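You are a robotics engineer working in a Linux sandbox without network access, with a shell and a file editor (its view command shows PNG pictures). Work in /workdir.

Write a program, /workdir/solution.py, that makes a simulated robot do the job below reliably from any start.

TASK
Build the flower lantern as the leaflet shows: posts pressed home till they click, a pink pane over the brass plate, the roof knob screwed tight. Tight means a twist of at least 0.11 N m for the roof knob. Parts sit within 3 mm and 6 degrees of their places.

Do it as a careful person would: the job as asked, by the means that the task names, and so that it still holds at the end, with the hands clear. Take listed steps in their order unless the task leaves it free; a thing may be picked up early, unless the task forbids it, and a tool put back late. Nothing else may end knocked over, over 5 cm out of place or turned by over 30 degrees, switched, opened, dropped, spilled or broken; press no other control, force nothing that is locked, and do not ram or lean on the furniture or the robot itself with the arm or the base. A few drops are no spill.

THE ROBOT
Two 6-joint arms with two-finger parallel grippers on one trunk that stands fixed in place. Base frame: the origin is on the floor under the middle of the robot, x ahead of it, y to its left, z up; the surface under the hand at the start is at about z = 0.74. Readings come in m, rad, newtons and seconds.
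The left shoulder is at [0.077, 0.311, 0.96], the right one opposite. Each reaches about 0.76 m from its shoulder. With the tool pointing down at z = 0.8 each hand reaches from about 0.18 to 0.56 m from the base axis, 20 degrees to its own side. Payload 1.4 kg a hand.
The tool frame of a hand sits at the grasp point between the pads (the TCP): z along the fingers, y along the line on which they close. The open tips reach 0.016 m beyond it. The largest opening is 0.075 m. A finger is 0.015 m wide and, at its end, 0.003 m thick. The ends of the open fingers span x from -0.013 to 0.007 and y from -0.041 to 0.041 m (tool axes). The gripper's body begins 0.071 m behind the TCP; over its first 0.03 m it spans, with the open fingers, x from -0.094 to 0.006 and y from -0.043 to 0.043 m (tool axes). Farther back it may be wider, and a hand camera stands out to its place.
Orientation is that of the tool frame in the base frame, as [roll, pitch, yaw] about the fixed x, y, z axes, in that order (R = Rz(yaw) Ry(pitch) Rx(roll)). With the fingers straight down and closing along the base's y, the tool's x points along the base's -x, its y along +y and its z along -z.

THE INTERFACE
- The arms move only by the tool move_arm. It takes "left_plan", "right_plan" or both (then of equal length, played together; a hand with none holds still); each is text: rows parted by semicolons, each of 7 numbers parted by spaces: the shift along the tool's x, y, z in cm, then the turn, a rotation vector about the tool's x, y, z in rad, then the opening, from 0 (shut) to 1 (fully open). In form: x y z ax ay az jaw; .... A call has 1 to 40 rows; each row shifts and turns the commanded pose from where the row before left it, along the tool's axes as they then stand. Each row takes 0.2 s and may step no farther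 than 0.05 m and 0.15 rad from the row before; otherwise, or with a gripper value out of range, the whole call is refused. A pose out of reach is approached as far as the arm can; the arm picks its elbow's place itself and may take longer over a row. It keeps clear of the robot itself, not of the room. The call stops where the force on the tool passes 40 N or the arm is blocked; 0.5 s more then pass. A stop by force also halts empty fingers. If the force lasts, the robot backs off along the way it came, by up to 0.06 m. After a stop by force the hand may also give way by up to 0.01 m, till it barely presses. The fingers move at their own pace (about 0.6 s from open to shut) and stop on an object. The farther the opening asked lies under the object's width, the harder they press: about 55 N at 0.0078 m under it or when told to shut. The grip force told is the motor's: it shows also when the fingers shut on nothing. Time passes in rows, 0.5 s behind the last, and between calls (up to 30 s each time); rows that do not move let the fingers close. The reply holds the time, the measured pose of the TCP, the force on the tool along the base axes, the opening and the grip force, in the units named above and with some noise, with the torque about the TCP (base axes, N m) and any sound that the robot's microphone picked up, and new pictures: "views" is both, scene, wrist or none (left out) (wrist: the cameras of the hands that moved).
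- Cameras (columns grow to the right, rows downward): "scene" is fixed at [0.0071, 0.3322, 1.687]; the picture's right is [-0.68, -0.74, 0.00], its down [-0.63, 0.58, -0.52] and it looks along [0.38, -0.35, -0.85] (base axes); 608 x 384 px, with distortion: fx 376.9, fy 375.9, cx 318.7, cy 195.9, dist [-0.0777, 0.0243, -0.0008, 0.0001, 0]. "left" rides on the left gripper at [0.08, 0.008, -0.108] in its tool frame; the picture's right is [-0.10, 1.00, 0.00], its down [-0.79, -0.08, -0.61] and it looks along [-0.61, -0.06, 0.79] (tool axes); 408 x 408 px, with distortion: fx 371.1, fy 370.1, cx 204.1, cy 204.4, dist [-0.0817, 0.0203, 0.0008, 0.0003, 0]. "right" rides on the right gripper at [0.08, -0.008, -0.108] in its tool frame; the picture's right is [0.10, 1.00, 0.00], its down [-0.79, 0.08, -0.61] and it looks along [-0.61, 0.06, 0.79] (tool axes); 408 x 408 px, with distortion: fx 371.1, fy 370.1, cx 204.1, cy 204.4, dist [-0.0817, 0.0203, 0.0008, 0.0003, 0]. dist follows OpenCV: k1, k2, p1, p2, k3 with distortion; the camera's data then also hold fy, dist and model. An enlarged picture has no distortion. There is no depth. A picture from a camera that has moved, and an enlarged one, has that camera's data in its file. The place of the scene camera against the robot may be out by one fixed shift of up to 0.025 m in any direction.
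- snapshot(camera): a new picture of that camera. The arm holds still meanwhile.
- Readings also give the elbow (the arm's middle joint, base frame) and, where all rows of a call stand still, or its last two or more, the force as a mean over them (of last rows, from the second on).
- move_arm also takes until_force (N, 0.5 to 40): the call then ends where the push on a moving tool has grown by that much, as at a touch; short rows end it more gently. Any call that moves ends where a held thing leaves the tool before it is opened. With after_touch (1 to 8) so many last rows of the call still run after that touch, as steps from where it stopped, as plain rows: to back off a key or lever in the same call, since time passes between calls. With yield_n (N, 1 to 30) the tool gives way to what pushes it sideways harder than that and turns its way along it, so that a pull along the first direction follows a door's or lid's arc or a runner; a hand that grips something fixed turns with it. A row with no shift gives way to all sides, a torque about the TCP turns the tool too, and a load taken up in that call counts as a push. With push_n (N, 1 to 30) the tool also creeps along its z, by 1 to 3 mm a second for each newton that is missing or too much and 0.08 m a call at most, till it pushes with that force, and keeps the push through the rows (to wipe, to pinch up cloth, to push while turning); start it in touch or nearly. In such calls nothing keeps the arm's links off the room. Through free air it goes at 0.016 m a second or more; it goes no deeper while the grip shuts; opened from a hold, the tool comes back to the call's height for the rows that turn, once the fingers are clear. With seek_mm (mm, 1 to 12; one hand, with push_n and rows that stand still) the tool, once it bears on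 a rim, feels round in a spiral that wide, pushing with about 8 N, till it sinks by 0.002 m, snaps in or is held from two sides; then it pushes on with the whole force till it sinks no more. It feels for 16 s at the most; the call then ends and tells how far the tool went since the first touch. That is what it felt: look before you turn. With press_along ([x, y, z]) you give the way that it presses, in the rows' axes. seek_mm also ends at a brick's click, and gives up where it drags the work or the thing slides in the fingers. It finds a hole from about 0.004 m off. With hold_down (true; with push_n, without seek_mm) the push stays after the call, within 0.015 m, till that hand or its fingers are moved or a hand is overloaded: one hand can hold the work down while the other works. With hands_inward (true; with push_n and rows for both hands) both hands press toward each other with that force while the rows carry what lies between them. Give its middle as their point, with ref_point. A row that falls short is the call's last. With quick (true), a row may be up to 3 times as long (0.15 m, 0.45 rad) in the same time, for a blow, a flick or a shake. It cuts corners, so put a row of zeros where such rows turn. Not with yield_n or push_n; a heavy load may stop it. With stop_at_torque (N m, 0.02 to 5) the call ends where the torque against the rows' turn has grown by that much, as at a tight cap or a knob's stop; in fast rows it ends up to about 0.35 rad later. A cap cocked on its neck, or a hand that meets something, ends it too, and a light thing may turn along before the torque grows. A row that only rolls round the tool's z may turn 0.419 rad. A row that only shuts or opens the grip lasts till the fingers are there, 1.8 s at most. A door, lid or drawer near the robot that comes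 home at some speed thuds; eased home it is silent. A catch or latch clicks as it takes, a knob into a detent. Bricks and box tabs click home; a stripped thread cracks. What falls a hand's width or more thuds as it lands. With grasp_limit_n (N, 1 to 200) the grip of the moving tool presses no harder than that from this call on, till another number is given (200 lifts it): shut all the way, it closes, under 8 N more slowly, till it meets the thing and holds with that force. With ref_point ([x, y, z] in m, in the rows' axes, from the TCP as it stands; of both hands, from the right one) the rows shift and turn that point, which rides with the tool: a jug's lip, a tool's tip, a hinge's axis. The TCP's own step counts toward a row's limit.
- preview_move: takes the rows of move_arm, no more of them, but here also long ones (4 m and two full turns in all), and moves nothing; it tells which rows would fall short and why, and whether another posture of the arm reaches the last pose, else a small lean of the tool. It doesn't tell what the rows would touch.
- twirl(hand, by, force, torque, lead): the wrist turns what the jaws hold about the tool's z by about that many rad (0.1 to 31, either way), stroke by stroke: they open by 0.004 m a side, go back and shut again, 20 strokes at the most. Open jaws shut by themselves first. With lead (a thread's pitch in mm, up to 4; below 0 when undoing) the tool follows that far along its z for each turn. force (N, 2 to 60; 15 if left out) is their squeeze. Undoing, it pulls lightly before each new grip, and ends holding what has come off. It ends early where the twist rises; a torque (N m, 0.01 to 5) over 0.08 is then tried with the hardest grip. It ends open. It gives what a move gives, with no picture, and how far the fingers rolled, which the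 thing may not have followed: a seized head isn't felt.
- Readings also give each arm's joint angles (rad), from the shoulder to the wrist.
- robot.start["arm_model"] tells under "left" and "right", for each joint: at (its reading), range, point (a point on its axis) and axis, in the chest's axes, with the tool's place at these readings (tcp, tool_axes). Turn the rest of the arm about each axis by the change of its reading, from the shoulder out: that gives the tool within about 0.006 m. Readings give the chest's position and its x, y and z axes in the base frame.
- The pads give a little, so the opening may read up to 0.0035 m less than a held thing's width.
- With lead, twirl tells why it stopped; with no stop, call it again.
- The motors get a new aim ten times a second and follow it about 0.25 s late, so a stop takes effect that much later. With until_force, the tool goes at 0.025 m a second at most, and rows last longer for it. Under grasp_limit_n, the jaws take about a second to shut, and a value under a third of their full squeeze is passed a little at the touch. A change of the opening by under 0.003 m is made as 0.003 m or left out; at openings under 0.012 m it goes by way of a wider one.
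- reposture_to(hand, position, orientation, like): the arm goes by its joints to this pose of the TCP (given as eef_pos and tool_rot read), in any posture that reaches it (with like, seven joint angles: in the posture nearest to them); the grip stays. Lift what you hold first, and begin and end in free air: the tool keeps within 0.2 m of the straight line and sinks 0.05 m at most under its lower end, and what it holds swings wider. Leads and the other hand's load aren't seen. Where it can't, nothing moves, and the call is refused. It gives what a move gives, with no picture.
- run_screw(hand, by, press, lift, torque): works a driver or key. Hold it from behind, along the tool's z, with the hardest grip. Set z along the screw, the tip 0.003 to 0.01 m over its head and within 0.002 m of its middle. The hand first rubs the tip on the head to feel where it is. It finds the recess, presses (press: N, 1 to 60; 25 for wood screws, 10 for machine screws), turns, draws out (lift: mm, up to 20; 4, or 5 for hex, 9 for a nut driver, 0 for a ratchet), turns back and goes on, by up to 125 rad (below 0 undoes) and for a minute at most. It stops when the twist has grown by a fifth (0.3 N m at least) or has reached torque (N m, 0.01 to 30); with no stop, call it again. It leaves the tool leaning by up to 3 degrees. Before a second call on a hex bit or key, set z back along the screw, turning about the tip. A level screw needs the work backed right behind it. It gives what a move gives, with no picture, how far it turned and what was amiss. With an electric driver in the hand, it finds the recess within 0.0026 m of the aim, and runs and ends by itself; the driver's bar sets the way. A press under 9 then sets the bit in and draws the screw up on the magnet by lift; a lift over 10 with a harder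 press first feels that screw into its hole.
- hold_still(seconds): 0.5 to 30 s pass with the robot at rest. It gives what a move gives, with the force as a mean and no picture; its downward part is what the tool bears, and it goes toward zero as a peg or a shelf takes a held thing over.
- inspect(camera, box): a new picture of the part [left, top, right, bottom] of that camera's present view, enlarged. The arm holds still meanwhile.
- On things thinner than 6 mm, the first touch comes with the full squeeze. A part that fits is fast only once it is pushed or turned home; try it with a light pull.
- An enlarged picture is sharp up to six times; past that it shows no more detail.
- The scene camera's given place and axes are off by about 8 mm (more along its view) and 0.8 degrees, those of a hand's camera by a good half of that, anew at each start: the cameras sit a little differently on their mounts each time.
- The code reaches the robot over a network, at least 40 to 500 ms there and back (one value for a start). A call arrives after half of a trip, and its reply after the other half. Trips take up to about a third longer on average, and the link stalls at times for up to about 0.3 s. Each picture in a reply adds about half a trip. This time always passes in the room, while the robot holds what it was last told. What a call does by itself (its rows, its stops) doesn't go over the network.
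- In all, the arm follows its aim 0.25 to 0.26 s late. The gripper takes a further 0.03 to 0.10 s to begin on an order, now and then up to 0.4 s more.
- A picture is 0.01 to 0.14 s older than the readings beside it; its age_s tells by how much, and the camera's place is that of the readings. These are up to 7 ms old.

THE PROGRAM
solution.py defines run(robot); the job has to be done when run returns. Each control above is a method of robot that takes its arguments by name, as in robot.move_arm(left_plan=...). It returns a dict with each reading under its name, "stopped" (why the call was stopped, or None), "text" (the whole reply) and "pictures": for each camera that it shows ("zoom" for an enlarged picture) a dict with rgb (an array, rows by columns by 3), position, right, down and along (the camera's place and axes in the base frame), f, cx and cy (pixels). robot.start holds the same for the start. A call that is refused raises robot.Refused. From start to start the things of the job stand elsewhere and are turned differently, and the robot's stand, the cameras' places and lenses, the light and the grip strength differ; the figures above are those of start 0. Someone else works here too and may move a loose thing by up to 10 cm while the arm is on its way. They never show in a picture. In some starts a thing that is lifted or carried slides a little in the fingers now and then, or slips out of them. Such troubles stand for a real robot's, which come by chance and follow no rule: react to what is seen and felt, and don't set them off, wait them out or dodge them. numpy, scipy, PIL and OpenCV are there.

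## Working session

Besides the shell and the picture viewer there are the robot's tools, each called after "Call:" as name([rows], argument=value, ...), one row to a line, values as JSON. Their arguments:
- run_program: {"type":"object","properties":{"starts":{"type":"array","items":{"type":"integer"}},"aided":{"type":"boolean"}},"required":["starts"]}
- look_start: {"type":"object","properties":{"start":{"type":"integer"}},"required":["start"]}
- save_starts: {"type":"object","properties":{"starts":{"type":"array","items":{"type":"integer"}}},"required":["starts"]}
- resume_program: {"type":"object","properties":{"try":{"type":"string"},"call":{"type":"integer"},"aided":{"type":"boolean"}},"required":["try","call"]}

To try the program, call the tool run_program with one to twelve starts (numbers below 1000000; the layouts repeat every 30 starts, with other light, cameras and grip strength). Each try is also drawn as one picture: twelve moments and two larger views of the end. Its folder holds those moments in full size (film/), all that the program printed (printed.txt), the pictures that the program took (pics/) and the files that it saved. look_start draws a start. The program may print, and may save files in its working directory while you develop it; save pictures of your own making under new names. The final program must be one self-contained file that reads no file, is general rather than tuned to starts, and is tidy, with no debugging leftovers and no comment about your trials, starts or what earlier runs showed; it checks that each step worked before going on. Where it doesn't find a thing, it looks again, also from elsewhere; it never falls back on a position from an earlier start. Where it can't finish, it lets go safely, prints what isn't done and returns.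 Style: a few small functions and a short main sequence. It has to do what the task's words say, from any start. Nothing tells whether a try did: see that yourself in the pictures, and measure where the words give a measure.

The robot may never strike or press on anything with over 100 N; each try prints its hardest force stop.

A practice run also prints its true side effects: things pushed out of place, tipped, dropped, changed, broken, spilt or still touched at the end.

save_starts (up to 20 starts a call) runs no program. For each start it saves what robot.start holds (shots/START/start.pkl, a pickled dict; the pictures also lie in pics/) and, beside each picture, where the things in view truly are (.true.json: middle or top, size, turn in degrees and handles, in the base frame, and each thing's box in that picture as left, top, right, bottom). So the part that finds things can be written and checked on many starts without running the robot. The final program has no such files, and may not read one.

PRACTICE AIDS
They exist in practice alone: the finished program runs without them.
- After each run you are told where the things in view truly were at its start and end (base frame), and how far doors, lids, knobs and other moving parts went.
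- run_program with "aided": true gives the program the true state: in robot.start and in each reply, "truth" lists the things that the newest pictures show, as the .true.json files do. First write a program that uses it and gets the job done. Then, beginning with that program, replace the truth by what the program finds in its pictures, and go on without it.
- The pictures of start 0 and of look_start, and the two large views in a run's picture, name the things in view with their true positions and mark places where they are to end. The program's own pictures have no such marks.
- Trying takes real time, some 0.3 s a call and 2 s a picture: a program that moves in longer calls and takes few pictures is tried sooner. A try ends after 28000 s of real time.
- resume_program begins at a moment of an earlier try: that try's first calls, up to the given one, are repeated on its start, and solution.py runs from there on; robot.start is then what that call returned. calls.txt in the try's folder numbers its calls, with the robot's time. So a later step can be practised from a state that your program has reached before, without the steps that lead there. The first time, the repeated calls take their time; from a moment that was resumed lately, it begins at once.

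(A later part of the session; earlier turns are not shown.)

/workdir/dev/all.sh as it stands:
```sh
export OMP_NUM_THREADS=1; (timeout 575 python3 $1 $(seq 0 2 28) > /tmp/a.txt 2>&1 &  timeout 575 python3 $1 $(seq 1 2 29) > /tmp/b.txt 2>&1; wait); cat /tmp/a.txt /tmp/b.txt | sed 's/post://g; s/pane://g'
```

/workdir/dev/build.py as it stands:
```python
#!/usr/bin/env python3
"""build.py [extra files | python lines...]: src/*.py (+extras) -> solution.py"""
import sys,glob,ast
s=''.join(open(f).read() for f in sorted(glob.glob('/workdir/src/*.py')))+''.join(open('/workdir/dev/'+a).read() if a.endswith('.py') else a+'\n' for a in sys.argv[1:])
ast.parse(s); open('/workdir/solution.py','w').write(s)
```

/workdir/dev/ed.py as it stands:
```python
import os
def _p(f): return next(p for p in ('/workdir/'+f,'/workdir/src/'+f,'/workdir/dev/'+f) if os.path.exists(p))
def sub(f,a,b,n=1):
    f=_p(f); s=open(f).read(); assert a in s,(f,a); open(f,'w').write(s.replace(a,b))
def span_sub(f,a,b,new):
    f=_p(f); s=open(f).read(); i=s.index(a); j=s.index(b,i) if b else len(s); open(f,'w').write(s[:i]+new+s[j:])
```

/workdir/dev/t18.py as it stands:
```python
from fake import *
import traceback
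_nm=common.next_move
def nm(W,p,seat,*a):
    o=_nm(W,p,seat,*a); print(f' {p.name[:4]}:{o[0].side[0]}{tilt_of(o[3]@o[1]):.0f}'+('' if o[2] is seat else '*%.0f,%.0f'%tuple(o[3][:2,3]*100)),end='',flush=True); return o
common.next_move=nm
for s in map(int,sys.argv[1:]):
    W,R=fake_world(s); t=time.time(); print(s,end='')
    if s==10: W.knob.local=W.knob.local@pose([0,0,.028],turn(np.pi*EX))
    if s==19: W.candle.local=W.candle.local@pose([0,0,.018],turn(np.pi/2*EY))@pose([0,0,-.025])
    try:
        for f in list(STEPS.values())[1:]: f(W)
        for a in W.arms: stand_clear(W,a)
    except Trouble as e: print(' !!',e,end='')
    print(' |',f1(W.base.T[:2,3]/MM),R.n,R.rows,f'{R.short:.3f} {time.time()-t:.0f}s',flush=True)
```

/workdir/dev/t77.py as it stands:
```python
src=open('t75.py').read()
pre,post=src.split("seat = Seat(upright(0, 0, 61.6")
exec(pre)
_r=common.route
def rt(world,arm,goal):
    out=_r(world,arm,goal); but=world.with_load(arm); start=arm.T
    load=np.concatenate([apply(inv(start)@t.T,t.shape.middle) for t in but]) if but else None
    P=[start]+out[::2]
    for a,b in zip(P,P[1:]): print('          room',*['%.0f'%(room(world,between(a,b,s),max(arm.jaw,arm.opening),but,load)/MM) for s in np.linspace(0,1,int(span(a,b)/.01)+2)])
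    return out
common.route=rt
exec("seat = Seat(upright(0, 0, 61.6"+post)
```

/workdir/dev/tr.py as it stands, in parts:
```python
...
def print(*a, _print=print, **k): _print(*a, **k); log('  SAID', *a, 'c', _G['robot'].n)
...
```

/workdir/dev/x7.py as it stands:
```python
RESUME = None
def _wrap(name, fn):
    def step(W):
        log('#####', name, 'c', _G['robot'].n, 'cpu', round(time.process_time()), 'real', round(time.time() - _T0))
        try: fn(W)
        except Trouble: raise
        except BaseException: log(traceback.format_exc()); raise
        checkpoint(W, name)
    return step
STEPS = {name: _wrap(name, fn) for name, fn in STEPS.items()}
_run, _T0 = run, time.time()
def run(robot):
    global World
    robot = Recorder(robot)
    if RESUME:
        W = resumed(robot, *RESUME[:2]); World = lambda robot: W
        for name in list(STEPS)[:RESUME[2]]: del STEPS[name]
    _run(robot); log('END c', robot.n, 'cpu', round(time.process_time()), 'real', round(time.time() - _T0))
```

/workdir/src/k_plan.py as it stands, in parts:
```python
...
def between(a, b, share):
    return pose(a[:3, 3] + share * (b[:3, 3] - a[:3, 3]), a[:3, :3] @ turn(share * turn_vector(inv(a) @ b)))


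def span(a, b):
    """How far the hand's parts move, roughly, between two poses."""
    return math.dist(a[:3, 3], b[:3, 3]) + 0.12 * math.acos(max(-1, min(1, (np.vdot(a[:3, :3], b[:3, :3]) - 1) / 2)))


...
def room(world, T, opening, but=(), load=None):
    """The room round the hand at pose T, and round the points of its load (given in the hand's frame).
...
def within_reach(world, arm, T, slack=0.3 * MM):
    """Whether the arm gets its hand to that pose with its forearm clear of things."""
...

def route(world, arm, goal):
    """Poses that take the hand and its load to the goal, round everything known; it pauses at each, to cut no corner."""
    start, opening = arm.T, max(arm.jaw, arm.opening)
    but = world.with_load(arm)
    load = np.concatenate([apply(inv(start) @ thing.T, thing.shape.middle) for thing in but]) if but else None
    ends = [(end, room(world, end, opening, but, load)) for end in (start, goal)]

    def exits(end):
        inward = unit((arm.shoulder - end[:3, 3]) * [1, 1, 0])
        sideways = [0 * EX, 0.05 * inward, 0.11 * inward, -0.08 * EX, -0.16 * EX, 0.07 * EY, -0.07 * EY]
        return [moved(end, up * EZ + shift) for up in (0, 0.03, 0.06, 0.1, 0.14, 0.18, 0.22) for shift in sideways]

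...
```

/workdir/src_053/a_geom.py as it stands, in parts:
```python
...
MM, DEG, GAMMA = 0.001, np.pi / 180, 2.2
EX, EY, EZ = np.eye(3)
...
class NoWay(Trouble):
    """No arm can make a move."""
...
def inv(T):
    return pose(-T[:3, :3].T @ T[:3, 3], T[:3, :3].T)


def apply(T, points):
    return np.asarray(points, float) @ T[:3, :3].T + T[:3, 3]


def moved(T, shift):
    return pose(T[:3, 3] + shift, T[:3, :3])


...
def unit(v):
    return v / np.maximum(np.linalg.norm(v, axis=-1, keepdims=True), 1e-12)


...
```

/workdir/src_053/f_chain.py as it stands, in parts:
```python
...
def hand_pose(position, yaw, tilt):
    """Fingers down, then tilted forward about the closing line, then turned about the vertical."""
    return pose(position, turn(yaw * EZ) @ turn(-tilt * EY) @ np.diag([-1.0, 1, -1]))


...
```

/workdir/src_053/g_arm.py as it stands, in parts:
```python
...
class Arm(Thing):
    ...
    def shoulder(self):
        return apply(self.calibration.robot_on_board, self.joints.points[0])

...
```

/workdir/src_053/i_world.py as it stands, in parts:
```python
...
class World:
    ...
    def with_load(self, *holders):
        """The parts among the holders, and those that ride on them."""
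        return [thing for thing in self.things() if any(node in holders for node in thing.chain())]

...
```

```bash
cd /workdir/dev; cat > /tmp/e3.py <<'E'
import sys; sys.path.insert(0,'/workdir/dev')
from ed import *
span_sub('k_plan.py','def route(',None,'''def exits(arm, end):
    """Poses above and beside one end of a route, by way of which the hand may get out into the open."""
    inward = unit((arm.shoulder - end[:3, 3]) * [1, 1, 0])
    sideways = [0 * EX, 0.05 * inward, 0.11 * inward, -0.08 * EX, -0.16 * EX, 0.07 * EY, -0.07 * EY]
    return [moved(end, up * EZ + shift) for up in (0, 0.03, 0.06, 0.1, 0.14, 0.18, 0.22) for shift in sideways]


def route(world, arm, goal):
    """Poses that take the hand and its load out into the open, round everything known, and in to the goal.

    Each comes twice, so that the arm pauses there and cuts no corner.
    """
    start, opening, but = arm.T, max(arm.jaw, arm.opening), world.with_load(arm)
    load = np.concatenate([apply(inv(start) @ thing.T, thing.shape.middle) for thing in but]) if but else None
    least = {end: room(world, T, opening, but, load) for end, T in ((0, start), (-1, goal))}
    middle = (start[1, 3] + goal[1, 3]) / 2
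    hubs = [hand_pose([arm.shoulder[0] + 0.28, middle, z], np.arctan2(middle - arm.shoulder[1], 0.28), 0.2) for z in (0.2, 0.26)]
    poses = [start, *exits(arm, start), *hubs, *exits(arm, goal), goal]
    count = len(poses) // 2 - 2

    def cost(path):
        """The path's length, and more if it stays low at an end near things, where the arm may trail into them."""
        low = [least[end] < 0.02 and poses[via][2, 3] <= poses[end][2, 3] for end, via in ((0, path[1]), (-1, path[-2]))]
        return sum(span(poses[a], poses[b]) for a, b in zip(path, path[1:])) + 0.1 * sum(low)

    @cache
    def free(a, b, margin, growth=0):
        """Whether a leg has that much room. One that leads out from an end must gain room at the rate given."""
        shares = sorted(np.linspace(0, 1, int(span(poses[a], poses[b]) / 0.015) + 2), key=lambda share: -abs(share - 0.5))
        way = [between(poses[a], poses[b], share) for share in shares]
        needed = (min(margin, least[a] - MM + growth * span(T, poses[a])) if growth else margin for T in way)
        return (all(room(world, T, opening, but, load) > need for T, need in zip(way, needed))
                and all(span(T, start) < 0.03 or within_reach(world, arm, T, 5 * MM) for T in way[:2] + way[2::3]))

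    paths = sorted(([0, 1 + a, *hub, -2 - b, -1] for a in range(count) for b in range(count)
                    for hub in ([], [count + 1], [count + 2])), key=cost)
    for margin, growth in product(np.array([28, 14, 8, 4]) * MM, (0.2, 0.1, 0.03)):
        for path in paths:
            if (free(0, path[1], min(margin, growth / 14), growth) and free(-1, path[-2], min(margin, growth / 14), growth)
                    and all(free(a, b, margin) for a, b in zip(path[1:-2], path[2:-1]))):
                return [poses[b] for a, b in zip(path, path[1:]) if span(poses[a], poses[b]) > 0.1 * MM for _ in range(2)]
    raise NoWay(f"the {arm.side} arm found no free way")
''')
E
python3 /tmp/e3.py; time python3 t77.py 0.408 0.05
```

```text
knob:r-0 from -85.0,150.0 to -134.0,-29.0 head 135.0 120.0
          room 30 30 30 30 30 30 30 30 30
          room 30 30 30 30 30 30 30 30 30 30 30 30 30 30 30 30 30 30 30 30 30 30 30 30 30 30 30 30 30 30 30 30 30 30 30 30 30 30 30 30 30 30 30 30 30 30 30 30 30 30 30 30 30 30 29 30 30 30 30 30 30 30 30 30 30 30 30 30 30 30 30
          room 30 30 30 30 30 30 30 30 30 30 30 30 27 22 16 11 6 6 6 6
      path -243.0,-250.0,272.0 -245.0,150.0,158.0 -85.0,150.0,58.0 -85.0,150.0,58.0
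   r 36 upper,fore,wrist,hand 141.5,126.7,149.1,25.7 ball [  87.    0. -117.] end -85.0,150.0,58.0
   r 4 upper,fore,wrist,hand 134.2,115.8,144.3,25.7 ball [  87.    0. -117.] end -85.0,150.0,30.0
   r 3 upper,fore,wrist,hand 136.7,120.1,144.3,25.7 ball [  87.    0. -117.] end -85.0,150.0,48.6
          room 6 6 6 6 15 23 30 30
          room 30 30 30 30 30 30 30 30 30 30 30 30 30 30 30 30 30 30 30 30 30 30
          room 30 30 27 19 16 14 10 8 8
      path -85.0,150.0,108.6 -134.0,41.0,234.6 -134.0,-29.0,234.6 -134.0,-29.0,234.6
   r 16 upper,fore,wrist,hand 142.6,130.9,152.3,20.6 ball [-8.  3. 16.] end -134.0,-29.0,234.6
real	0m11.286s
user	0m11.235s
sys	0m0.081s
```

```bash
cd /workdir/dev; python3 - <<'E'
import sys; sys.path.insert(0,'/workdir/dev')
from ed import *
sub('k_plan.py','+ 0.1 * sum(low)','+ 0.25 * sum(low)')
sub('k_plan.py','for T in way[:2] + way[2::3]))','for T in way))')
sub('t18.py',"import traceback\n","""import traceback
_r=common.route; M=[]
def rt(world,arm,goal):
    t=time.time(); out=_r(world,arm,goal); but=world.with_load(arm); start=arm.T; t=time.time()-t
    load=np.concatenate([apply(inv(start)@t.T,t.shape.middle) for t in but]) if but else None
    P=[start]+out[::2]; r=[room(world,between(a,b,s),max(arm.jaw,arm.opening),but,load) for a,b in zip(P,P[1:]) for s in np.linspace(0,1,int(span(a,b)/.02)+2) if min(span(between(a,b,s),e) for e in (start,goal))>.12]
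    if min(r+[1])<.0135 or t>4: print(f' [{min(r+[1])/MM:.0f}mm {t:.0f}s]',end='')
    if room(world,goal,max(arm.jaw,arm.opening),but,load)<.02 and len(P)>1 and P[-2][2,3]<=goal[2,3]+.001: print(' [low]',end='')
    return out
common.route=rt
""")
E
python3 t77.py 0.408 0.05 | grep -v "room"; sh all.sh t18.py | sort -n | cut -c1-330
```

```text
knob:r-0 from -85.0,150.0 to -134.0,-29.0 head 135.0 120.0
      path -243.0,-250.0,272.0 -245.0,150.0,158.0 -85.0,150.0,58.0 -85.0,150.0,58.0
   r 36 upper,fore,wrist,hand 141.5,126.7,149.1,25.7 ball [  87.    0. -117.] end -85.0,150.0,58.0
   r 4 upper,fore,wrist,hand 134.2,115.8,144.3,25.7 ball [  87.    0. -117.] end -85.0,150.0,30.0
   r 3 upper,fore,wrist,hand 136.7,120.1,144.3,25.7 ball [  87.    0. -117.] end -85.0,150.0,48.6
      path -165.0,150.0,148.6 -214.0,-29.0,264.6 -134.0,-29.0,234.6 -134.0,-29.0,234.6
   r 20 upper,fore,wrist,hand 150.8,136.8,152.4,20.6 ball [-8.  3. 16.] end -134.0,-29.0,234.6
0 cup:l30 cand:r10 base:r10 l30*-15,15 r10 l20 l30 l10 r10 r10 r10 r10 knob:r30 [30mm 7s] fram:l20 roof:r10 knob:r-0 | -125.0,-34.3 309 2380 0.000 54s
1 cup:r50 cand:r10 knob:l10 base:r10 r40*5,8 r30 l20 l30 l10 r10 r10 r10 r10 fram:r10 roof:r10 knob:l-0*-15,15 knob:r-0 | -125.0,-34.3 317 2395 0.000 35s
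2 cup:l10 cand:l10 roof:l40 knob:r10 base:l20 l10*-7,-5 r20 l20 l30 l20 r20 r10 r10 r10 fram:l20 roof:l30 knob:r-0 | -125.0,-234.3 320 2460 0.000 30s
3 cup:r10 cand:r20 knob:r10 base:r10 l20*-7,10 r20 l20 l30 l10 r10 r10 r10 r10 fram:l20 roof:r10 knob:r-0 | -125.0,-84.3 308 2341 0.000 32s
4 cup:l20 cand:l20 roof:r20 knob:r10 base:r20 l20*-1,5 r30 l20 l30 l10 r10 r10 r10 r10 fram:l20 roof:r20 knob:r-0 | -125.0,-134.3 320 2455 0.000 32s
5 cup:r20 cand:r10 base:r10 l20*-15,10 r10 l20 l30 l10 r10 r10 r10 r10 knob:r30 fram:l20 roof:r10 knob:r-0 | -125.0,-84.3 308 2361 0.000 46s
6 cup:l10 cand:l10 knob:l10 base:l10 l20 l10 l10 l10 r10 r10 r10 r10 fram:l10 roof:r10 knob:r-0 [30mm 5s] | -125.0,-113.9 296 2258 0.000 30s
7 cup:r10 cand:r10 base:r10 l20 l10 l10 l10 r10 r10 r10 r10 fram:l10 roof:r10 knob:r-0 | -125.0,-13.9 285 2198 0.000 29s
8 cup:r10 cand:l40 base:r10 l20*-11,10 r10 l20 l30 l10 r10 r10 r10 r10 fram:l20 roof:r10 knob:r-0 | -125.0,-84.3 299 2322 0.000 25s
9 cup:r10 cand:l20 knob:r-0 base:r10 l20 l10 l10 l10 r10 r10 r10 r10 fram:l10 roof:r10 knob:r-0 | -125.0,-13.9 299 2332 0.000 30s
10 cup:r10 cand:l30 base:r10 knob:r40*-3,20 knob:l50*-3,21 [30mm 17s] knob:r-40*-3,20 knob:r20 l20 l10 l10 l10 r10 r10 r10 r10 fram:l10 roof:r10 knob:r-0 | -125.0,36.1 328 2589 0.000 68s
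11 cup:l10 cand:l10 knob:l10 base:l10 l20 l10 l10 l10 r10 r10 r10 r10 fram:l10 roof:r10 knob:r-0 | -125.0,-113.9 295 2233 0.000 21s
12 cup:r10 cand:r10 knob:r10 base:r10 l30*-15,15 r10 l20 l30 l10 r10 r10 r10 r10 fram:l20 roof:r10 knob:r-0 | -125.0,-34.3 308 2346 0.000 18s
13 cup:r10 cand:r10 knob:r10 base:r10 l30*-15,15 r10 l20 l30 l10 r10 r10 r10 r10 fram:l20 roof:r10 knob:r-0 | -125.0,-34.3 308 2353 0.000 21s
14 cup:l10 cand:l20 knob:r-0 base:r10 l20 l10 l10 l10 r10 r10 r10 r10 fram:l10 roof:r10 knob:r-0 | -125.0,-63.9 298 2329 0.000 21s
15 cup:l20 cand:l20 roof:r20 knob:r10 base:r20 l20*-1,5 r30 l20 l30 l10 r10 r10 r10 r10 fram:l20 roof:r20 knob:r-0 | -125.0,-134.3 320 2442 0.000 28s
16 cup:r10 cand:l30 knob:r-0 base:r10 l20*-7,10 r20 l20 l30 l10 r10 r10 r10 r10 fram:l20 roof:r10 knob:r-0 | -125.0,-84.3 310 2396 0.000 22s
17 cup:l-10 cand:r10 knob:l10 base:r10 l20 l10 l10 l10 r10 r10 r10 r10 fram:l10 roof:r10 knob:r-0 | -125.0,-13.9 300 2362 0.000 22s
18 cup:r40 cand:r10 base:r10 r30 l30 l30 l20 r10 r10 r10 r20 fram:r-0 roof:r10 knob:r-0 | -125.0,65.7 282 2182 0.000 19s
19 cup:r-0 cand:l-50*-15,15 cand:r10 knob:l10 base:r10 l30*-7,15 r20 l20 l30 l10 r10 r10 r10 r10 fram:l20 roof:r10 knob:r-0 | -125.0,-34.3 323 2500 0.014 22s
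20 cup:l10 cand:l10 roof:r40 base:l20 l20*-15,0 r10 l20 l30 l10 r20 r10 r10 r10 fram:l20 roof:l30 knob:r-0 | -125.0,-184.3 309 2406 0.000 25s
21 cup:r10 cand:r10 knob:r10 base:r10 l30*-5,14 r20 l20 l30 l10 r10 r10 r10 r10 fram:l20 roof:r10 knob:r-0 | -125.0,-34.3 308 2311 0.000 19s
22 cup:r10 cand:l30 knob:r30 base:r10 l30*-7,15 r20 l20 l30 l10 r10 r10 r10 r10 fram:l20 roof:r10 knob:r-0 | -125.0,-34.3 310 2387 0.000 28s
23 cup:r20 cand:l30 base:r10 l30*-15,15 r10 l20 l30 l10 r10 r10 r10 r10 fram:l20 roof:r10 knob:r-0 | -125.0,-34.3 299 2329 0.000 21s
24 cup:r10 cand:r10 knob:r10 base:r10 l30*-15,15 r10 l20 l30 l10 r10 r10 r10 r10 fram:l20 roof:r10 knob:r-0 | -125.0,-34.3 308 2334 0.000 19s
25 cup:r10 cand:r10 knob:r10 base:r10 r30 l30 l30 l20 r10 r10 r10 r20 fram:r20 roof:r10 knob:r-0 | -125.0,65.7 293 2242 0.000 20s
26 cup:r20 cand:l20 roof:r10 base:r20 l20*-11,9 r20 l20 l30 l10 r10 r10 r10 r10 fram:l20 roof:r10 knob:r-0 | -125.0,-134.3 310 2369 0.000 18s
27 cup:r40 cand:r20 knob:r10 base:r10 l20 l10 l10 l10 r10 r10 r10 r10 fram:l10 roof:r10 knob:r-0 | -125.0,36.1 297 2314 0.000 20s
28 cup:l-10 cand:l10 knob:l10 base:l10 l20 l10 l10 l10 r10 r10 r10 r10 fram:l10 roof:r10 knob:r-0 | -125.0,-163.9 295 2262 0.000 18s
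29 cup:r-0 cand:r10 knob:l10 base:r10 l30*-7,15 r20 l20 l30 l10 r10 r10 r10 r10 fram:l20 roof:r10 knob:r-0 | -125.0,-34.3 310 2398 0.014 25s
```

```bash
cd /workdir/dev; ./build.py dbg.py tr.py x7.py; rm -rf ../src_053; cp -r ../src ../src_053; wc -l ../solution.py
```

```text
2111 ../solution.py
```

Call:
run_program(starts=[319,321,329,316,326,151,139,141,154,143,150,152], aided=true)

```text
start 319: the program ran to its end; ended at 1314 s after 754 calls; force stops 0; side effects: none; picture: runs/054_start319/film.png
truly, at the start (base frame, m): candle cup middle [0.465, 0.02, 0.758], turned 1.0 degrees; battery candle middle [0.513, 0.324, 0.758], turned -179.0 degrees; flower pane middle [0.536, -0.252, 0.797], turned 0.0 degrees; flower pane middle [0.536, -0.312, 0.797], turned 0.0 degrees; flower pane middle [0.536, -0.432, 0.797], turned 0.0 degrees; flower pane middle [0.536, -0.372, 0.797], turned 0.0 degrees; top frame middle [0.37, 0.263, 0.753], turned 176.0 degrees; lantern roof middle [0.372, -0.416, 0.783], turned -167.0 degrees; lantern post middle [0.553, 0.23, 0.807], turned -90.0 degrees; lantern post middle [0.553, 0.17, 0.807], turned -90.0 degrees; lantern post middle [0.553, 0.11, 0.807], turned -90.0 degrees; lantern post middle [0.553, 0.05, 0.807], turned -90.0 degrees; roof knob middle [0.363, -0.062, 0.762], turned 83.0 degrees; lantern base middle [0.493, -0.1, 0.763], turned -90.0 degrees; work board middle [0.448, -0.1, 0.753], turned -90.0 degrees
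truly, at the end (base frame, m): flower pane middle [0.412, -0.12, 0.821], turned 95.0 degrees; flower pane middle [0.372, -0.168, 0.821], turned 5.0 degrees; flower pane middle [0.323, -0.128, 0.821], turned 95.0 degrees; top frame middle [0.368, -0.124, 0.878], turned -176.0 degrees; lantern roof middle [0.368, -0.124, 0.911], turned -178.0 degrees; lantern post middle [0.319, -0.083, 0.821], turned -175.0 degrees; lantern post middle [0.327, -0.173, 0.821], turned -176.0 degrees; lantern post middle [0.416, -0.165, 0.821], turned -85.0 degrees; roof knob middle [0.368, -0.124, 0.952], turned -140.0 degrees; lantern base middle [0.368, -0.124, 0.763], turned -85.0 degrees; work board middle [0.448, -0.1, 0.753], turned -90.0 degrees
Trying again, as the cup is not where it was.
Trying again, as the candle does not sit in its place.
Trying again, as the knob or the roof has come out of its place.
The lantern is built.

start 321: the program ran to its end; ended at 1259 s after 763 calls; force stops 0; side effects: none; picture: runs/054_start321/film.png
truly, at the start (base frame, m): candle cup middle [0.367, -0.002, 0.758], turned -114.0 degrees; battery candle middle [0.381, -0.214, 0.778], turned -108.0 degrees; flower pane middle [0.536, -0.252, 0.797], turned 0.0 degrees; flower pane middle [0.536, -0.312, 0.797], turned 0.0 degrees; flower pane middle [0.536, -0.432, 0.797], turned 0.0 degrees; flower pane middle [0.536, -0.372, 0.797], turned 0.0 degrees; top frame middle [0.441, 0.175, 0.753], turned 22.0 degrees; lantern roof middle [0.347, -0.406, 0.783], turned -21.0 degrees; lantern post middle [0.553, 0.23, 0.807], turned -90.0 degrees; lantern post middle [0.553, 0.17, 0.807], turned -90.0 degrees; lantern post middle [0.553, 0.11, 0.807], turned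 -90.0 degrees; lantern post middle [0.553, 0.05, 0.807], turned -90.0 degrees; roof knob middle [0.365, -0.071, 0.762], turned 54.0 degrees; lantern base middle [0.493, -0.1, 0.763], turned -90.0 degrees; work board middle [0.448, -0.1, 0.753], turned -90.0 degrees
truly, at the end (base frame, m): candle cup middle [0.369, -0.145, 0.782], turned -133.0 degrees; battery candle middle [0.368, -0.145, 0.806], turned -93.0 degrees; flower pane middle [0.413, -0.145, 0.821], turned 91.0 degrees; flower pane middle [0.367, -0.1, 0.821], turned 1.0 degrees; flower pane middle [0.36, -0.28, 0.75], turned -18.0 degrees; flower pane middle [0.323, -0.146, 0.821], turned 90.0 degrees; top frame middle [0.441, 0.175, 0.753], turned 22.0 degrees; lantern roof middle [0.347, -0.406, 0.783], turned -21.0 degrees; lantern post middle [0.323, -0.101, 0.821], turned -179.0 degrees; lantern post middle [0.324, -0.191, 0.821], turned -178.0 degrees; lantern post middle [0.413, -0.1, 0.821], turned -90.0 degrees; lantern post middle [0.414, -0.19, 0.821], turned -89.0 degrees; roof knob middle [0.348, 0.07, 0.762], turned 69.0 degrees; lantern base middle [0.368, -0.146, 0.763], turned -89.0 degrees; work board middle [0.448, -0.1, 0.753], turned -90.0 degrees
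Trying again, as the left arm found no free way.
Trying again, as the pane found nothing to stand on.
Trying again, as the pane found nothing to stand on.
Trying again, as the pane found nothing to stand on.
Stopped, as the pane found nothing to stand on. Not done: panes, frame and roof, knob.

start 329: the program ran to its end; ended at 1143 s after 633 calls; force stops 0; side effects: none; picture: runs/054_start329/film.png
truly, at the start (base frame, m): candle cup middle [0.44, 0.042, 0.758], turned 7.0 degrees; battery candle middle [0.312, -0.208, 0.778], turned -152.0 degrees; flower pane middle [0.536, -0.252, 0.797], turned 0.0 degrees; flower pane middle [0.536, -0.312, 0.797], turned 0.0 degrees; flower pane middle [0.536, -0.432, 0.797], turned 0.0 degrees; flower pane middle [0.536, -0.372, 0.797], turned 0.0 degrees; top frame middle [0.407, 0.247, 0.753], turned -148.0 degrees; lantern roof middle [0.353, -0.387, 0.783], turned -57.0 degrees; lantern post middle [0.553, 0.23, 0.807], turned -90.0 degrees; lantern post middle [0.553, 0.17, 0.807], turned -90.0 degrees; lantern post middle [0.553, 0.11, 0.807], turned -90.0 degrees; lantern post middle [0.553, 0.05, 0.807], turned -90.0 degrees; roof knob middle [0.382, -0.026, 0.762], turned -179.0 degrees; lantern base middle [0.493, -0.1, 0.763], turned -90.0 degrees; work board middle [0.448, -0.1, 0.753], turned -90.0 degrees
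truly, at the end (base frame, m): flower pane middle [0.414, -0.13, 0.821], turned 89.0 degrees; flower pane middle [0.368, -0.175, 0.821], turned -1.0 degrees; flower pane middle [0.325, -0.128, 0.821], turned 89.0 degrees; top frame middle [0.37, -0.13, 0.878], turned 178.0 degrees; lantern roof middle [0.37, -0.13, 0.911], turned -4.0 degrees; lantern post middle [0.326, -0.084, 0.821], turned 178.0 degrees; lantern post middle [0.323, -0.174, 0.821], turned 179.0 degrees; lantern post middle [0.413, -0.176, 0.821], turned -91.0 degrees; roof knob middle [0.37, -0.13, 0.952], turned -153.0 degrees; lantern base middle [0.37, -0.13, 0.763], turned -91.0 degrees; work board middle [0.448, -0.1, 0.753], turned -90.0 degrees
The lantern is built.

start 316: the program ran to its end; ended at 1339 s after 706 calls; force stops 0; side effects: none; picture: runs/054_start316/film.png
truly, at the start (base frame, m): candle cup middle [0.328, -0.101, 0.758], turned -80.0 degrees; battery candle middle [0.503, 0.157, 0.778], turned -13.0 degrees; flower pane middle [0.536, -0.202, 0.797], turned 0.0 degrees; flower pane middle [0.536, -0.262, 0.797], turned 0.0 degrees; flower pane middle [0.536, -0.382, 0.797], turned 0.0 degrees; flower pane middle [0.536, -0.322, 0.797], turned 0.0 degrees; top frame middle [0.438, 0.278, 0.753], turned -166.0 degrees; lantern roof middle [0.383, -0.394, 0.783], turned -126.0 degrees; lantern post middle [0.553, 0.28, 0.807], turned -90.0 degrees; lantern post middle [0.553, 0.22, 0.807], turned -90.0 degrees; lantern post middle [0.553, 0.16, 0.807], turned -90.0 degrees; lantern post middle [0.553, 0.1, 0.807], turned -90.0 degrees; roof knob middle [0.443, -0.2, 0.762], turned 139.0 degrees
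truly, at the end (base frame, m): flower pane middle [0.413, -0.155, 0.821], turned 90.0 degrees; flower pane middle [0.368, -0.11, 0.821], turned 0.0 degrees; flower pane middle [0.367, -0.199, 0.821], turned 0.0 degrees; flower pane middle [0.322, -0.155, 0.821], turned 90.0 degrees; top frame middle [0.368, -0.155, 0.878], turned 179.0 degrees; lantern roof middle [0.368, -0.155, 0.911], turned -92.0 degrees; lantern post middle [0.323, -0.109, 0.821], turned 180.0 degrees; lantern post middle [0.323, -0.199, 0.821], turned 180.0 degrees; lantern post middle [0.413, -0.11, 0.821], turned 180.0 degrees; lantern post middle [0.413, -0.2, 0.821], turned -90.0 degrees; roof knob middle [0.368, -0.155, 0.952], turned -133.0 degrees; lantern base middle [0.368, -0.154, 0.763], turned -90.0 degrees
Trying again, as the candle is not where it was.
The lantern is built.

start 326: the program ran to its end; ended at 1115 s after 718 calls; force stops 0; side effects: none; picture: runs/054_start326/film.png
truly, at the start (base frame, m): candle cup middle [0.342, -0.092, 0.758], turned -35.0 degrees; battery candle middle [0.406, 0.14, 0.778], turned -32.0 degrees; flower pane middle [0.536, -0.151, 0.797], turned 0.0 degrees; flower pane middle [0.536, -0.211, 0.797], turned 0.0 degrees; flower pane middle [0.536, -0.331, 0.797], turned 0.0 degrees; flower pane middle [0.536, -0.271, 0.797], turned 0.0 degrees; top frame middle [0.383, 0.359, 0.753], turned -124.0 degrees; lantern roof middle [0.377, -0.247, 0.783], turned 35.0 degrees; lantern post middle [0.553, 0.33, 0.807], turned -90.0 degrees; lantern post middle [0.553, 0.27, 0.807], turned -90.0 degrees; lantern post middle [0.553, 0.21, 0.807], turned -90.0 degrees; lantern post middle [0.553, 0.15, 0.807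], turned -90.0 degrees; roof knob middle [0.319, 0.095, 0.762], turned 104.0 degrees; lantern base middle [0.493, 0.0, 0.763], turned -90.0 degrees; work board middle [0.448, 0.0, 0.753], turned -90.0 degrees
truly, at the end (base frame, m): flower pane middle [0.414, -0.107, 0.821], turned 89.0 degrees; flower pane middle [0.369, -0.151, 0.821], turned -2.0 degrees; flower pane middle [0.325, -0.105, 0.821], turned 89.0 degrees; top frame middle [0.37, -0.107, 0.878], turned 178.0 degrees; lantern roof middle [0.37, -0.107, 0.911], turned -3.0 degrees; lantern post middle [0.325, -0.06, 0.821], turned 179.0 degrees; lantern post middle [0.323, -0.15, 0.821], turned 179.0 degrees; lantern post middle [0.413, -0.152, 0.821], turned 179.0 degrees; roof knob middle [0.37, -0.107, 0.952], turned 175.0 degrees; lantern base middle [0.369, -0.106, 0.763], turned -91.0 degrees
The lantern is built.

start 151: the program ran to its end; ended at 1389 s after 409 calls; force stops 0; side effects: lantern candle on the floor; picture: runs/054_start151/film.png
truly, at the start (base frame, m): candle cup middle [0.607, -0.073, 0.756], turned -61.0 degrees; battery candle middle [0.328, -0.216, 0.778], turned -164.0 degrees; flower pane middle [0.536, -0.252, 0.797], turned 0.0 degrees; flower pane middle [0.536, -0.312, 0.797], turned 0.0 degrees; flower pane middle [0.536, -0.432, 0.797], turned 0.0 degrees; flower pane middle [0.536, -0.372, 0.797], turned 0.0 degrees; top frame middle [0.361, 0.099, 0.753], turned -159.0 degrees; lantern roof middle [0.368, -0.341, 0.783], turned -84.0 degrees; lantern post middle [0.553, 0.23, 0.807], turned -90.0 degrees; lantern post middle [0.553, 0.17, 0.807], turned -90.0 degrees; lantern post middle [0.553, 0.11, 0.807], turned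 -90.0 degrees; lantern post middle [0.553, 0.05, 0.807], turned -90.0 degrees; roof knob middle [0.313, -0.092, 0.762], turned -133.0 degrees; work board middle [0.448, -0.1, 0.753], turned -90.0 degrees; lantern base middle [0.493, -0.1, 0.763], turned -90.0 degrees; lantern leaflet middle [0.759, -0.18, 0.873], turned -93.0 degrees
truly, at the end (base frame, m): candle cup middle [0.461, -0.126, 0.782], turned -50.0 degrees; flower pane middle [0.536, -0.252, 0.797], turned 0.0 degrees; flower pane middle [0.536, -0.312, 0.797], turned 0.0 degrees; flower pane middle [0.536, -0.432, 0.797], turned 0.0 degrees; flower pane middle [0.536, -0.372, 0.797], turned 0.0 degrees; top frame middle [0.361, 0.099, 0.753], turned -159.0 degrees; lantern roof middle [0.368, -0.341, 0.783], turned -84.0 degrees; lantern post middle [0.553, 0.23, 0.807], turned -90.0 degrees; lantern post middle [0.553, 0.17, 0.807], turned -90.0 degrees; lantern post middle [0.553, 0.11, 0.807], turned -90.0 degrees; lantern post middle [0.553, 0.05, 0.807], turned -90.0 degrees; roof knob middle [0.313, -0.092, 0.762], turned -133.0 degrees; lantern base middle [0.46, -0.126, 0.763], turned -88.0 degrees; work board middle [0.448, -0.1, 0.753], turned -90.0 degrees
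Trying again, as the cup is not where it was put.
Trying again, as the base is not where it was.
Trying again, as the candle is not where it was.
Trying again, as the candle is not where it was.
Trying again, as the candle is not where it was.
Stopped, as the candle is not where it was. Not done: cup and candle, setting the base near, posts, panes, frame and roof, knob.

start 139: the program ran to its end; ended at 1089 s after 676 calls; force stops 0; side effects: none; picture: runs/054_start139/film.png
truly, at the start (base frame, m): candle cup middle [0.465, 0.02, 0.758], turned 1.0 degrees; battery candle middle [0.513, 0.324, 0.758], turned -179.0 degrees; flower pane middle [0.536, -0.252, 0.797], turned 0.0 degrees; flower pane middle [0.536, -0.312, 0.797], turned 0.0 degrees; flower pane middle [0.536, -0.432, 0.797], turned 0.0 degrees; flower pane middle [0.536, -0.372, 0.797], turned 0.0 degrees; top frame middle [0.37, 0.263, 0.753], turned 176.0 degrees; lantern roof middle [0.372, -0.416, 0.783], turned -167.0 degrees; lantern post middle [0.553, 0.17, 0.807], turned -90.0 degrees; lantern post middle [0.553, 0.11, 0.807], turned -90.0 degrees; lantern post middle [0.553, 0.05, 0.807], turned -90.0 degrees; roof knob middle [0.363, -0.062, 0.762], turned 83.0 degrees; work board middle [0.448, -0.1, 0.753], turned -90.0 degrees; lantern base middle [0.493, -0.1, 0.763], turned -90.0 degrees
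truly, at the end (base frame, m): flower pane middle [0.415, -0.125, 0.821], turned 89.0 degrees; flower pane middle [0.369, -0.17, 0.821], turned -1.0 degrees; flower pane middle [0.325, -0.124, 0.821], turned 89.0 degrees; top frame middle [0.37, -0.125, 0.878], turned 178.0 degrees; lantern roof middle [0.37, -0.125, 0.911], turned 177.0 degrees; lantern post middle [0.326, -0.079, 0.821], turned 180.0 degrees; lantern post middle [0.324, -0.169, 0.821], turned 179.0 degrees; lantern post middle [0.416, -0.081, 0.821], turned 178.0 degrees; lantern post middle [0.414, -0.171, 0.821], turned 88.0 degrees; roof knob middle [0.37, -0.125, 0.952], turned -116.0 degrees; lantern base middle [0.37, -0.125, 0.763], turned -91.0 degrees; work board middle [0.448, -0.1, 0.753], turned -90.0 degrees
The lantern is built.

start 141: the program ran to its end; ended at 1298 s after 698 calls; force stops 0; side effects: none; picture: runs/054_start141/film.png
truly, at the start (base frame, m): candle cup middle [0.367, -0.002, 0.758], turned -114.0 degrees; battery candle middle [0.381, -0.214, 0.778], turned -108.0 degrees; flower pane middle [0.536, -0.252, 0.797], turned 0.0 degrees; flower pane middle [0.536, -0.312, 0.797], turned 0.0 degrees; flower pane middle [0.536, -0.432, 0.797], turned 0.0 degrees; flower pane middle [0.536, -0.372, 0.797], turned 0.0 degrees; top frame middle [0.441, 0.175, 0.753], turned 22.0 degrees; lantern roof middle [0.347, -0.406, 0.783], turned -21.0 degrees; lantern post middle [0.553, 0.23, 0.807], turned -90.0 degrees; lantern post middle [0.553, 0.17, 0.807], turned -90.0 degrees; lantern post middle [0.553, 0.11, 0.807], turned -90.0 degrees; lantern post middle [0.553, 0.05, 0.807], turned -90.0 degrees; roof knob middle [0.365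, -0.071, 0.762], turned 54.0 degrees; lantern base middle [0.493, -0.1, 0.763], turned -90.0 degrees; work board middle [0.448, -0.1, 0.753], turned -90.0 degrees
truly, at the end (base frame, m): flower pane middle [0.412, -0.146, 0.821], turned 89.0 degrees; flower pane middle [0.367, -0.19, 0.821], turned -1.0 degrees; flower pane middle [0.322, -0.144, 0.821], turned 89.0 degrees; top frame middle [0.367, -0.145, 0.878], turned -1.0 degrees; lantern roof middle [0.367, -0.145, 0.911], turned -3.0 degrees; lantern post middle [0.322, -0.099, 0.821], turned 179.0 degrees; lantern post middle [0.322, -0.189, 0.821], turned 179.0 degrees; lantern post middle [0.412, -0.1, 0.821], turned -179.0 degrees; lantern post middle [0.412, -0.19, 0.821], turned -89.0 degrees; roof knob middle [0.367, -0.145, 0.952], turned 159.0 degrees; lantern base middle [0.367, -0.145, 0.763], turned -91.0 degrees; work board middle [0.448, -0.1, 0.753], turned -90.0 degrees
The lantern is built.

start 154: the program ran to its end; ended at 1786 s after 983 calls; force stops 1, the hardest at 40 N; side effects: none; picture: runs/054_start154/film.png
truly, at the start (base frame, m): candle cup middle [0.357, 0.071, 0.758], turned 157.0 degrees; battery candle middle [0.503, 0.356, 0.778], turned -146.0 degrees; flower pane middle [0.536, -0.152, 0.797], turned 0.0 degrees; flower pane middle [0.536, -0.212, 0.797], turned 0.0 degrees; flower pane middle [0.536, -0.332, 0.797], turned 0.0 degrees; flower pane middle [0.536, -0.272, 0.797], turned 0.0 degrees; top frame middle [0.35, 0.334, 0.753], turned 138.0 degrees; lantern roof middle [0.33, -0.275, 0.783], turned 171.0 degrees; lantern post middle [0.553, 0.33, 0.807], turned -90.0 degrees; lantern post middle [0.553, 0.27, 0.807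], turned -90.0 degrees; lantern post middle [0.553, 0.21, 0.807], turned -90.0 degrees; lantern post middle [0.553, 0.15, 0.807], turned -90.0 degrees; roof knob middle [0.282, -0.126, 0.754], turned -133.0 degrees; lantern base middle [0.493, 0.0, 0.763], turned -90.0 degrees; work board middle [0.448, 0.0, 0.753], turned -90.0 degrees
truly, at the end (base frame, m): battery candle middle [0.369, -0.131, 0.806], turned -170.0 degrees; flower pane middle [0.414, -0.13, 0.821], turned 91.0 degrees; flower pane middle [0.369, -0.086, 0.821], turned 1.0 degrees; flower pane middle [0.37, -0.176, 0.821], turned 1.0 degrees; flower pane middle [0.324, -0.132, 0.821], turned 91.0 degrees; top frame middle [0.369, -0.131, 0.878], turned 91.0 degrees; lantern roof middle [0.369, -0.131, 0.911], turned -179.0 degrees; lantern post middle [0.323, -0.087, 0.821], turned -180.0 degrees; lantern post middle [0.324, -0.177, 0.821], turned -179.0 degrees; lantern post middle [0.413, -0.085, 0.821], turned -180.0 degrees; lantern post middle [0.414, -0.175, 0.821], turned -90.0 degrees; roof knob middle [0.369, -0.131, 0.952], turned -12.0 degrees; lantern base middle [0.369, -0.131, 0.763], turned -89.0 degrees
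Trying again, as the base slipped out of the fingers.
Trying again, as the base slipped out of the fingers.
Trying again, as the post does not sit in its place.
Trying again, as the post did not go into its place.
Trying again, as the roof slipped out of the fingers.
The lantern is built.

start 143: the program ran to its end; ended at 1203 s after 737 calls; force stops 0; side effects: none; picture: runs/054_start143/film.png
truly, at the start (base frame, m): candle cup middle [0.399, 0.12, 0.758], turned -45.0 degrees; battery candle middle [0.464, 0.259, 0.778], turned -24.0 degrees; flower pane middle [0.536, -0.252, 0.797], turned 0.0 degrees; flower pane middle [0.536, -0.312, 0.797], turned 0.0 degrees; flower pane middle [0.536, -0.432, 0.797], turned 0.0 degrees; flower pane middle [0.536, -0.372, 0.797], turned 0.0 degrees; top frame middle [0.327, 0.248, 0.753], turned 6.0 degrees; lantern roof middle [0.327, -0.411, 0.783], turned -171.0 degrees; lantern post middle [0.553, 0.23, 0.807], turned -90.0 degrees; lantern post middle [0.553, 0.17, 0.807], turned -90.0 degrees; lantern post middle [0.553, 0.11, 0.807], turned -90.0 degrees; lantern post middle [0.553, 0.05, 0.807], turned -90.0 degrees; roof knob middle [0.312, -0.294, 0.762], turned 111.0 degrees; lantern base middle [0.493, -0.1, 0.763], turned -90.0 degrees; work board middle [0.448, -0.1, 0.753], turned -90.0 degrees
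truly, at the end (base frame, m): flower pane middle [0.41, -0.164, 0.821], turned 92.0 degrees; flower pane middle [0.363, -0.122, 0.821], turned 2.0 degrees; flower pane middle [0.368, -0.212, 0.821], turned 2.0 degrees; flower pane middle [0.32, -0.169, 0.821], turned 92.0 degrees; top frame middle [0.365, -0.167, 0.878], turned 2.0 degrees; lantern roof middle [0.364, -0.167, 0.911], turned -178.0 degrees; lantern post middle [0.318, -0.124, 0.821], turned -177.0 degrees; lantern post middle [0.322, -0.213, 0.821], turned -177.0 degrees; lantern post middle [0.408, -0.12, 0.821], turned -178.0 degrees; lantern post middle [0.412, -0.21, 0.821], turned -88.0 degrees; roof knob middle [0.364, -0.167, 0.952], turned -157.0 degrees; lantern base middle [0.365, -0.167, 0.763], turned -88.0 degrees; work board middle [0.448, -0.1, 0.753], turned -90.0 degrees
The lantern is built.

start 150: the program ran to its end; ended at 1311 s after 696 calls; force stops 0; side effects: none; picture: runs/054_start150/film.png
truly, at the start (base frame, m): candle cup middle [0.41, 0.149, 0.758], turned -1.0 degrees; battery candle middle [0.332, -0.229, 0.778], turned -48.0 degrees; flower pane middle [0.536, -0.252, 0.797], turned 0.0 degrees; flower pane middle [0.536, -0.312, 0.797], turned 0.0 degrees; flower pane middle [0.536, -0.432, 0.797], turned 0.0 degrees; flower pane middle [0.536, -0.372, 0.797], turned 0.0 degrees; top frame middle [0.419, 0.28, 0.753], turned 48.0 degrees; lantern roof middle [0.338, -0.39, 0.783], turned -120.0 degrees; lantern post middle [0.553, 0.23, 0.807], turned -90.0 degrees; lantern post middle [0.553, 0.17, 0.807], turned -90.0 degrees; lantern post middle [0.553, 0.11, 0.807], turned -90.0 degrees; lantern post middle [0.553,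 0.05, 0.807], turned -90.0 degrees; roof knob middle [0.627, -0.238, 0.754], turned -126.0 degrees; lantern base middle [0.493, -0.1, 0.763], turned -90.0 degrees; work board middle [0.448, -0.1, 0.753], turned -90.0 degrees
truly, at the end (base frame, m): flower pane middle [0.414, -0.118, 0.821], turned 90.0 degrees; flower pane middle [0.369, -0.073, 0.821], turned -1.0 degrees; flower pane middle [0.368, -0.163, 0.821], turned -1.0 degrees; flower pane middle [0.324, -0.117, 0.821], turned 89.0 degrees; top frame middle [0.368, -0.118, 0.878], turned 89.0 degrees; lantern roof middle [0.368, -0.118, 0.911], turned -93.0 degrees; lantern post middle [0.324, -0.073, 0.821], turned 179.0 degrees; lantern post middle [0.323, -0.163, 0.821], turned 180.0 degrees; lantern post middle [0.414, -0.073, 0.821], turned 179.0 degrees; lantern post middle [0.413, -0.163, 0.821], turned 180.0 degrees; roof knob middle [0.368, -0.118, 0.952], turned -162.0 degrees; lantern base middle [0.368, -0.118, 0.763], turned -91.0 degrees; work board middle [0.448, -0.1, 0.753], turned -90.0 degrees
The lantern is built.

start 152: the program ran to its end; ended at 1454 s after 782 calls; force stops 0; side effects: none; picture: runs/054_start152/film.png
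truly, at the start (base frame, m): candle cup middle [0.462, 0.228, 0.758], turned 154.0 degrees; battery candle middle [0.316, 0.151, 0.778], turned 46.0 degrees; flower pane middle [0.536, -0.111, 0.797], turned 0.0 degrees; flower pane middle [0.536, -0.231, 0.797], turned 0.0 degrees; flower pane middle [0.536, -0.171, 0.797], turned 0.0 degrees; top frame middle [0.439, 0.407, 0.753], turned -127.0 degrees; lantern roof middle [0.359, -0.249, 0.783], turned 128.0 degrees; lantern post middle [0.553, 0.43, 0.807], turned -90.0 degrees; lantern post middle [0.553, 0.37, 0.807], turned -90.0 degrees; lantern post middle [0.553, 0.31, 0.807], turned -90.0 degrees; lantern post middle [0.553, 0.25, 0.807], turned -90.0 degrees; roof knob middle [0.281, -0.096, 0.754], turned -101.0 degrees; lantern base middle [0.493, 0.1, 0.763], turned -90.0 degrees; work board middle [0.448, 0.1, 0.753], turned -90.0 degrees
truly, at the end (base frame, m): flower pane middle [0.367, -0.066, 0.821], turned 2.0 degrees; top frame middle [0.369, -0.112, 0.878], turned -179.0 degrees; lantern roof middle [0.369, -0.112, 0.911], turned 89.0 degrees; lantern post middle [0.323, -0.068, 0.821], turned -178.0 degrees; lantern post middle [0.325, -0.158, 0.821], turned -178.0 degrees; lantern post middle [0.413, -0.066, 0.821], turned -179.0 degrees; lantern post middle [0.415, -0.156, 0.821], turned -179.0 degrees; roof knob middle [0.369, -0.112, 0.952], turned -75.0 degrees; lantern base middle [0.369, -0.112, 0.763], turned -88.0 degrees
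Trying again, as the knob is not where it was.
The lantern is built.
```

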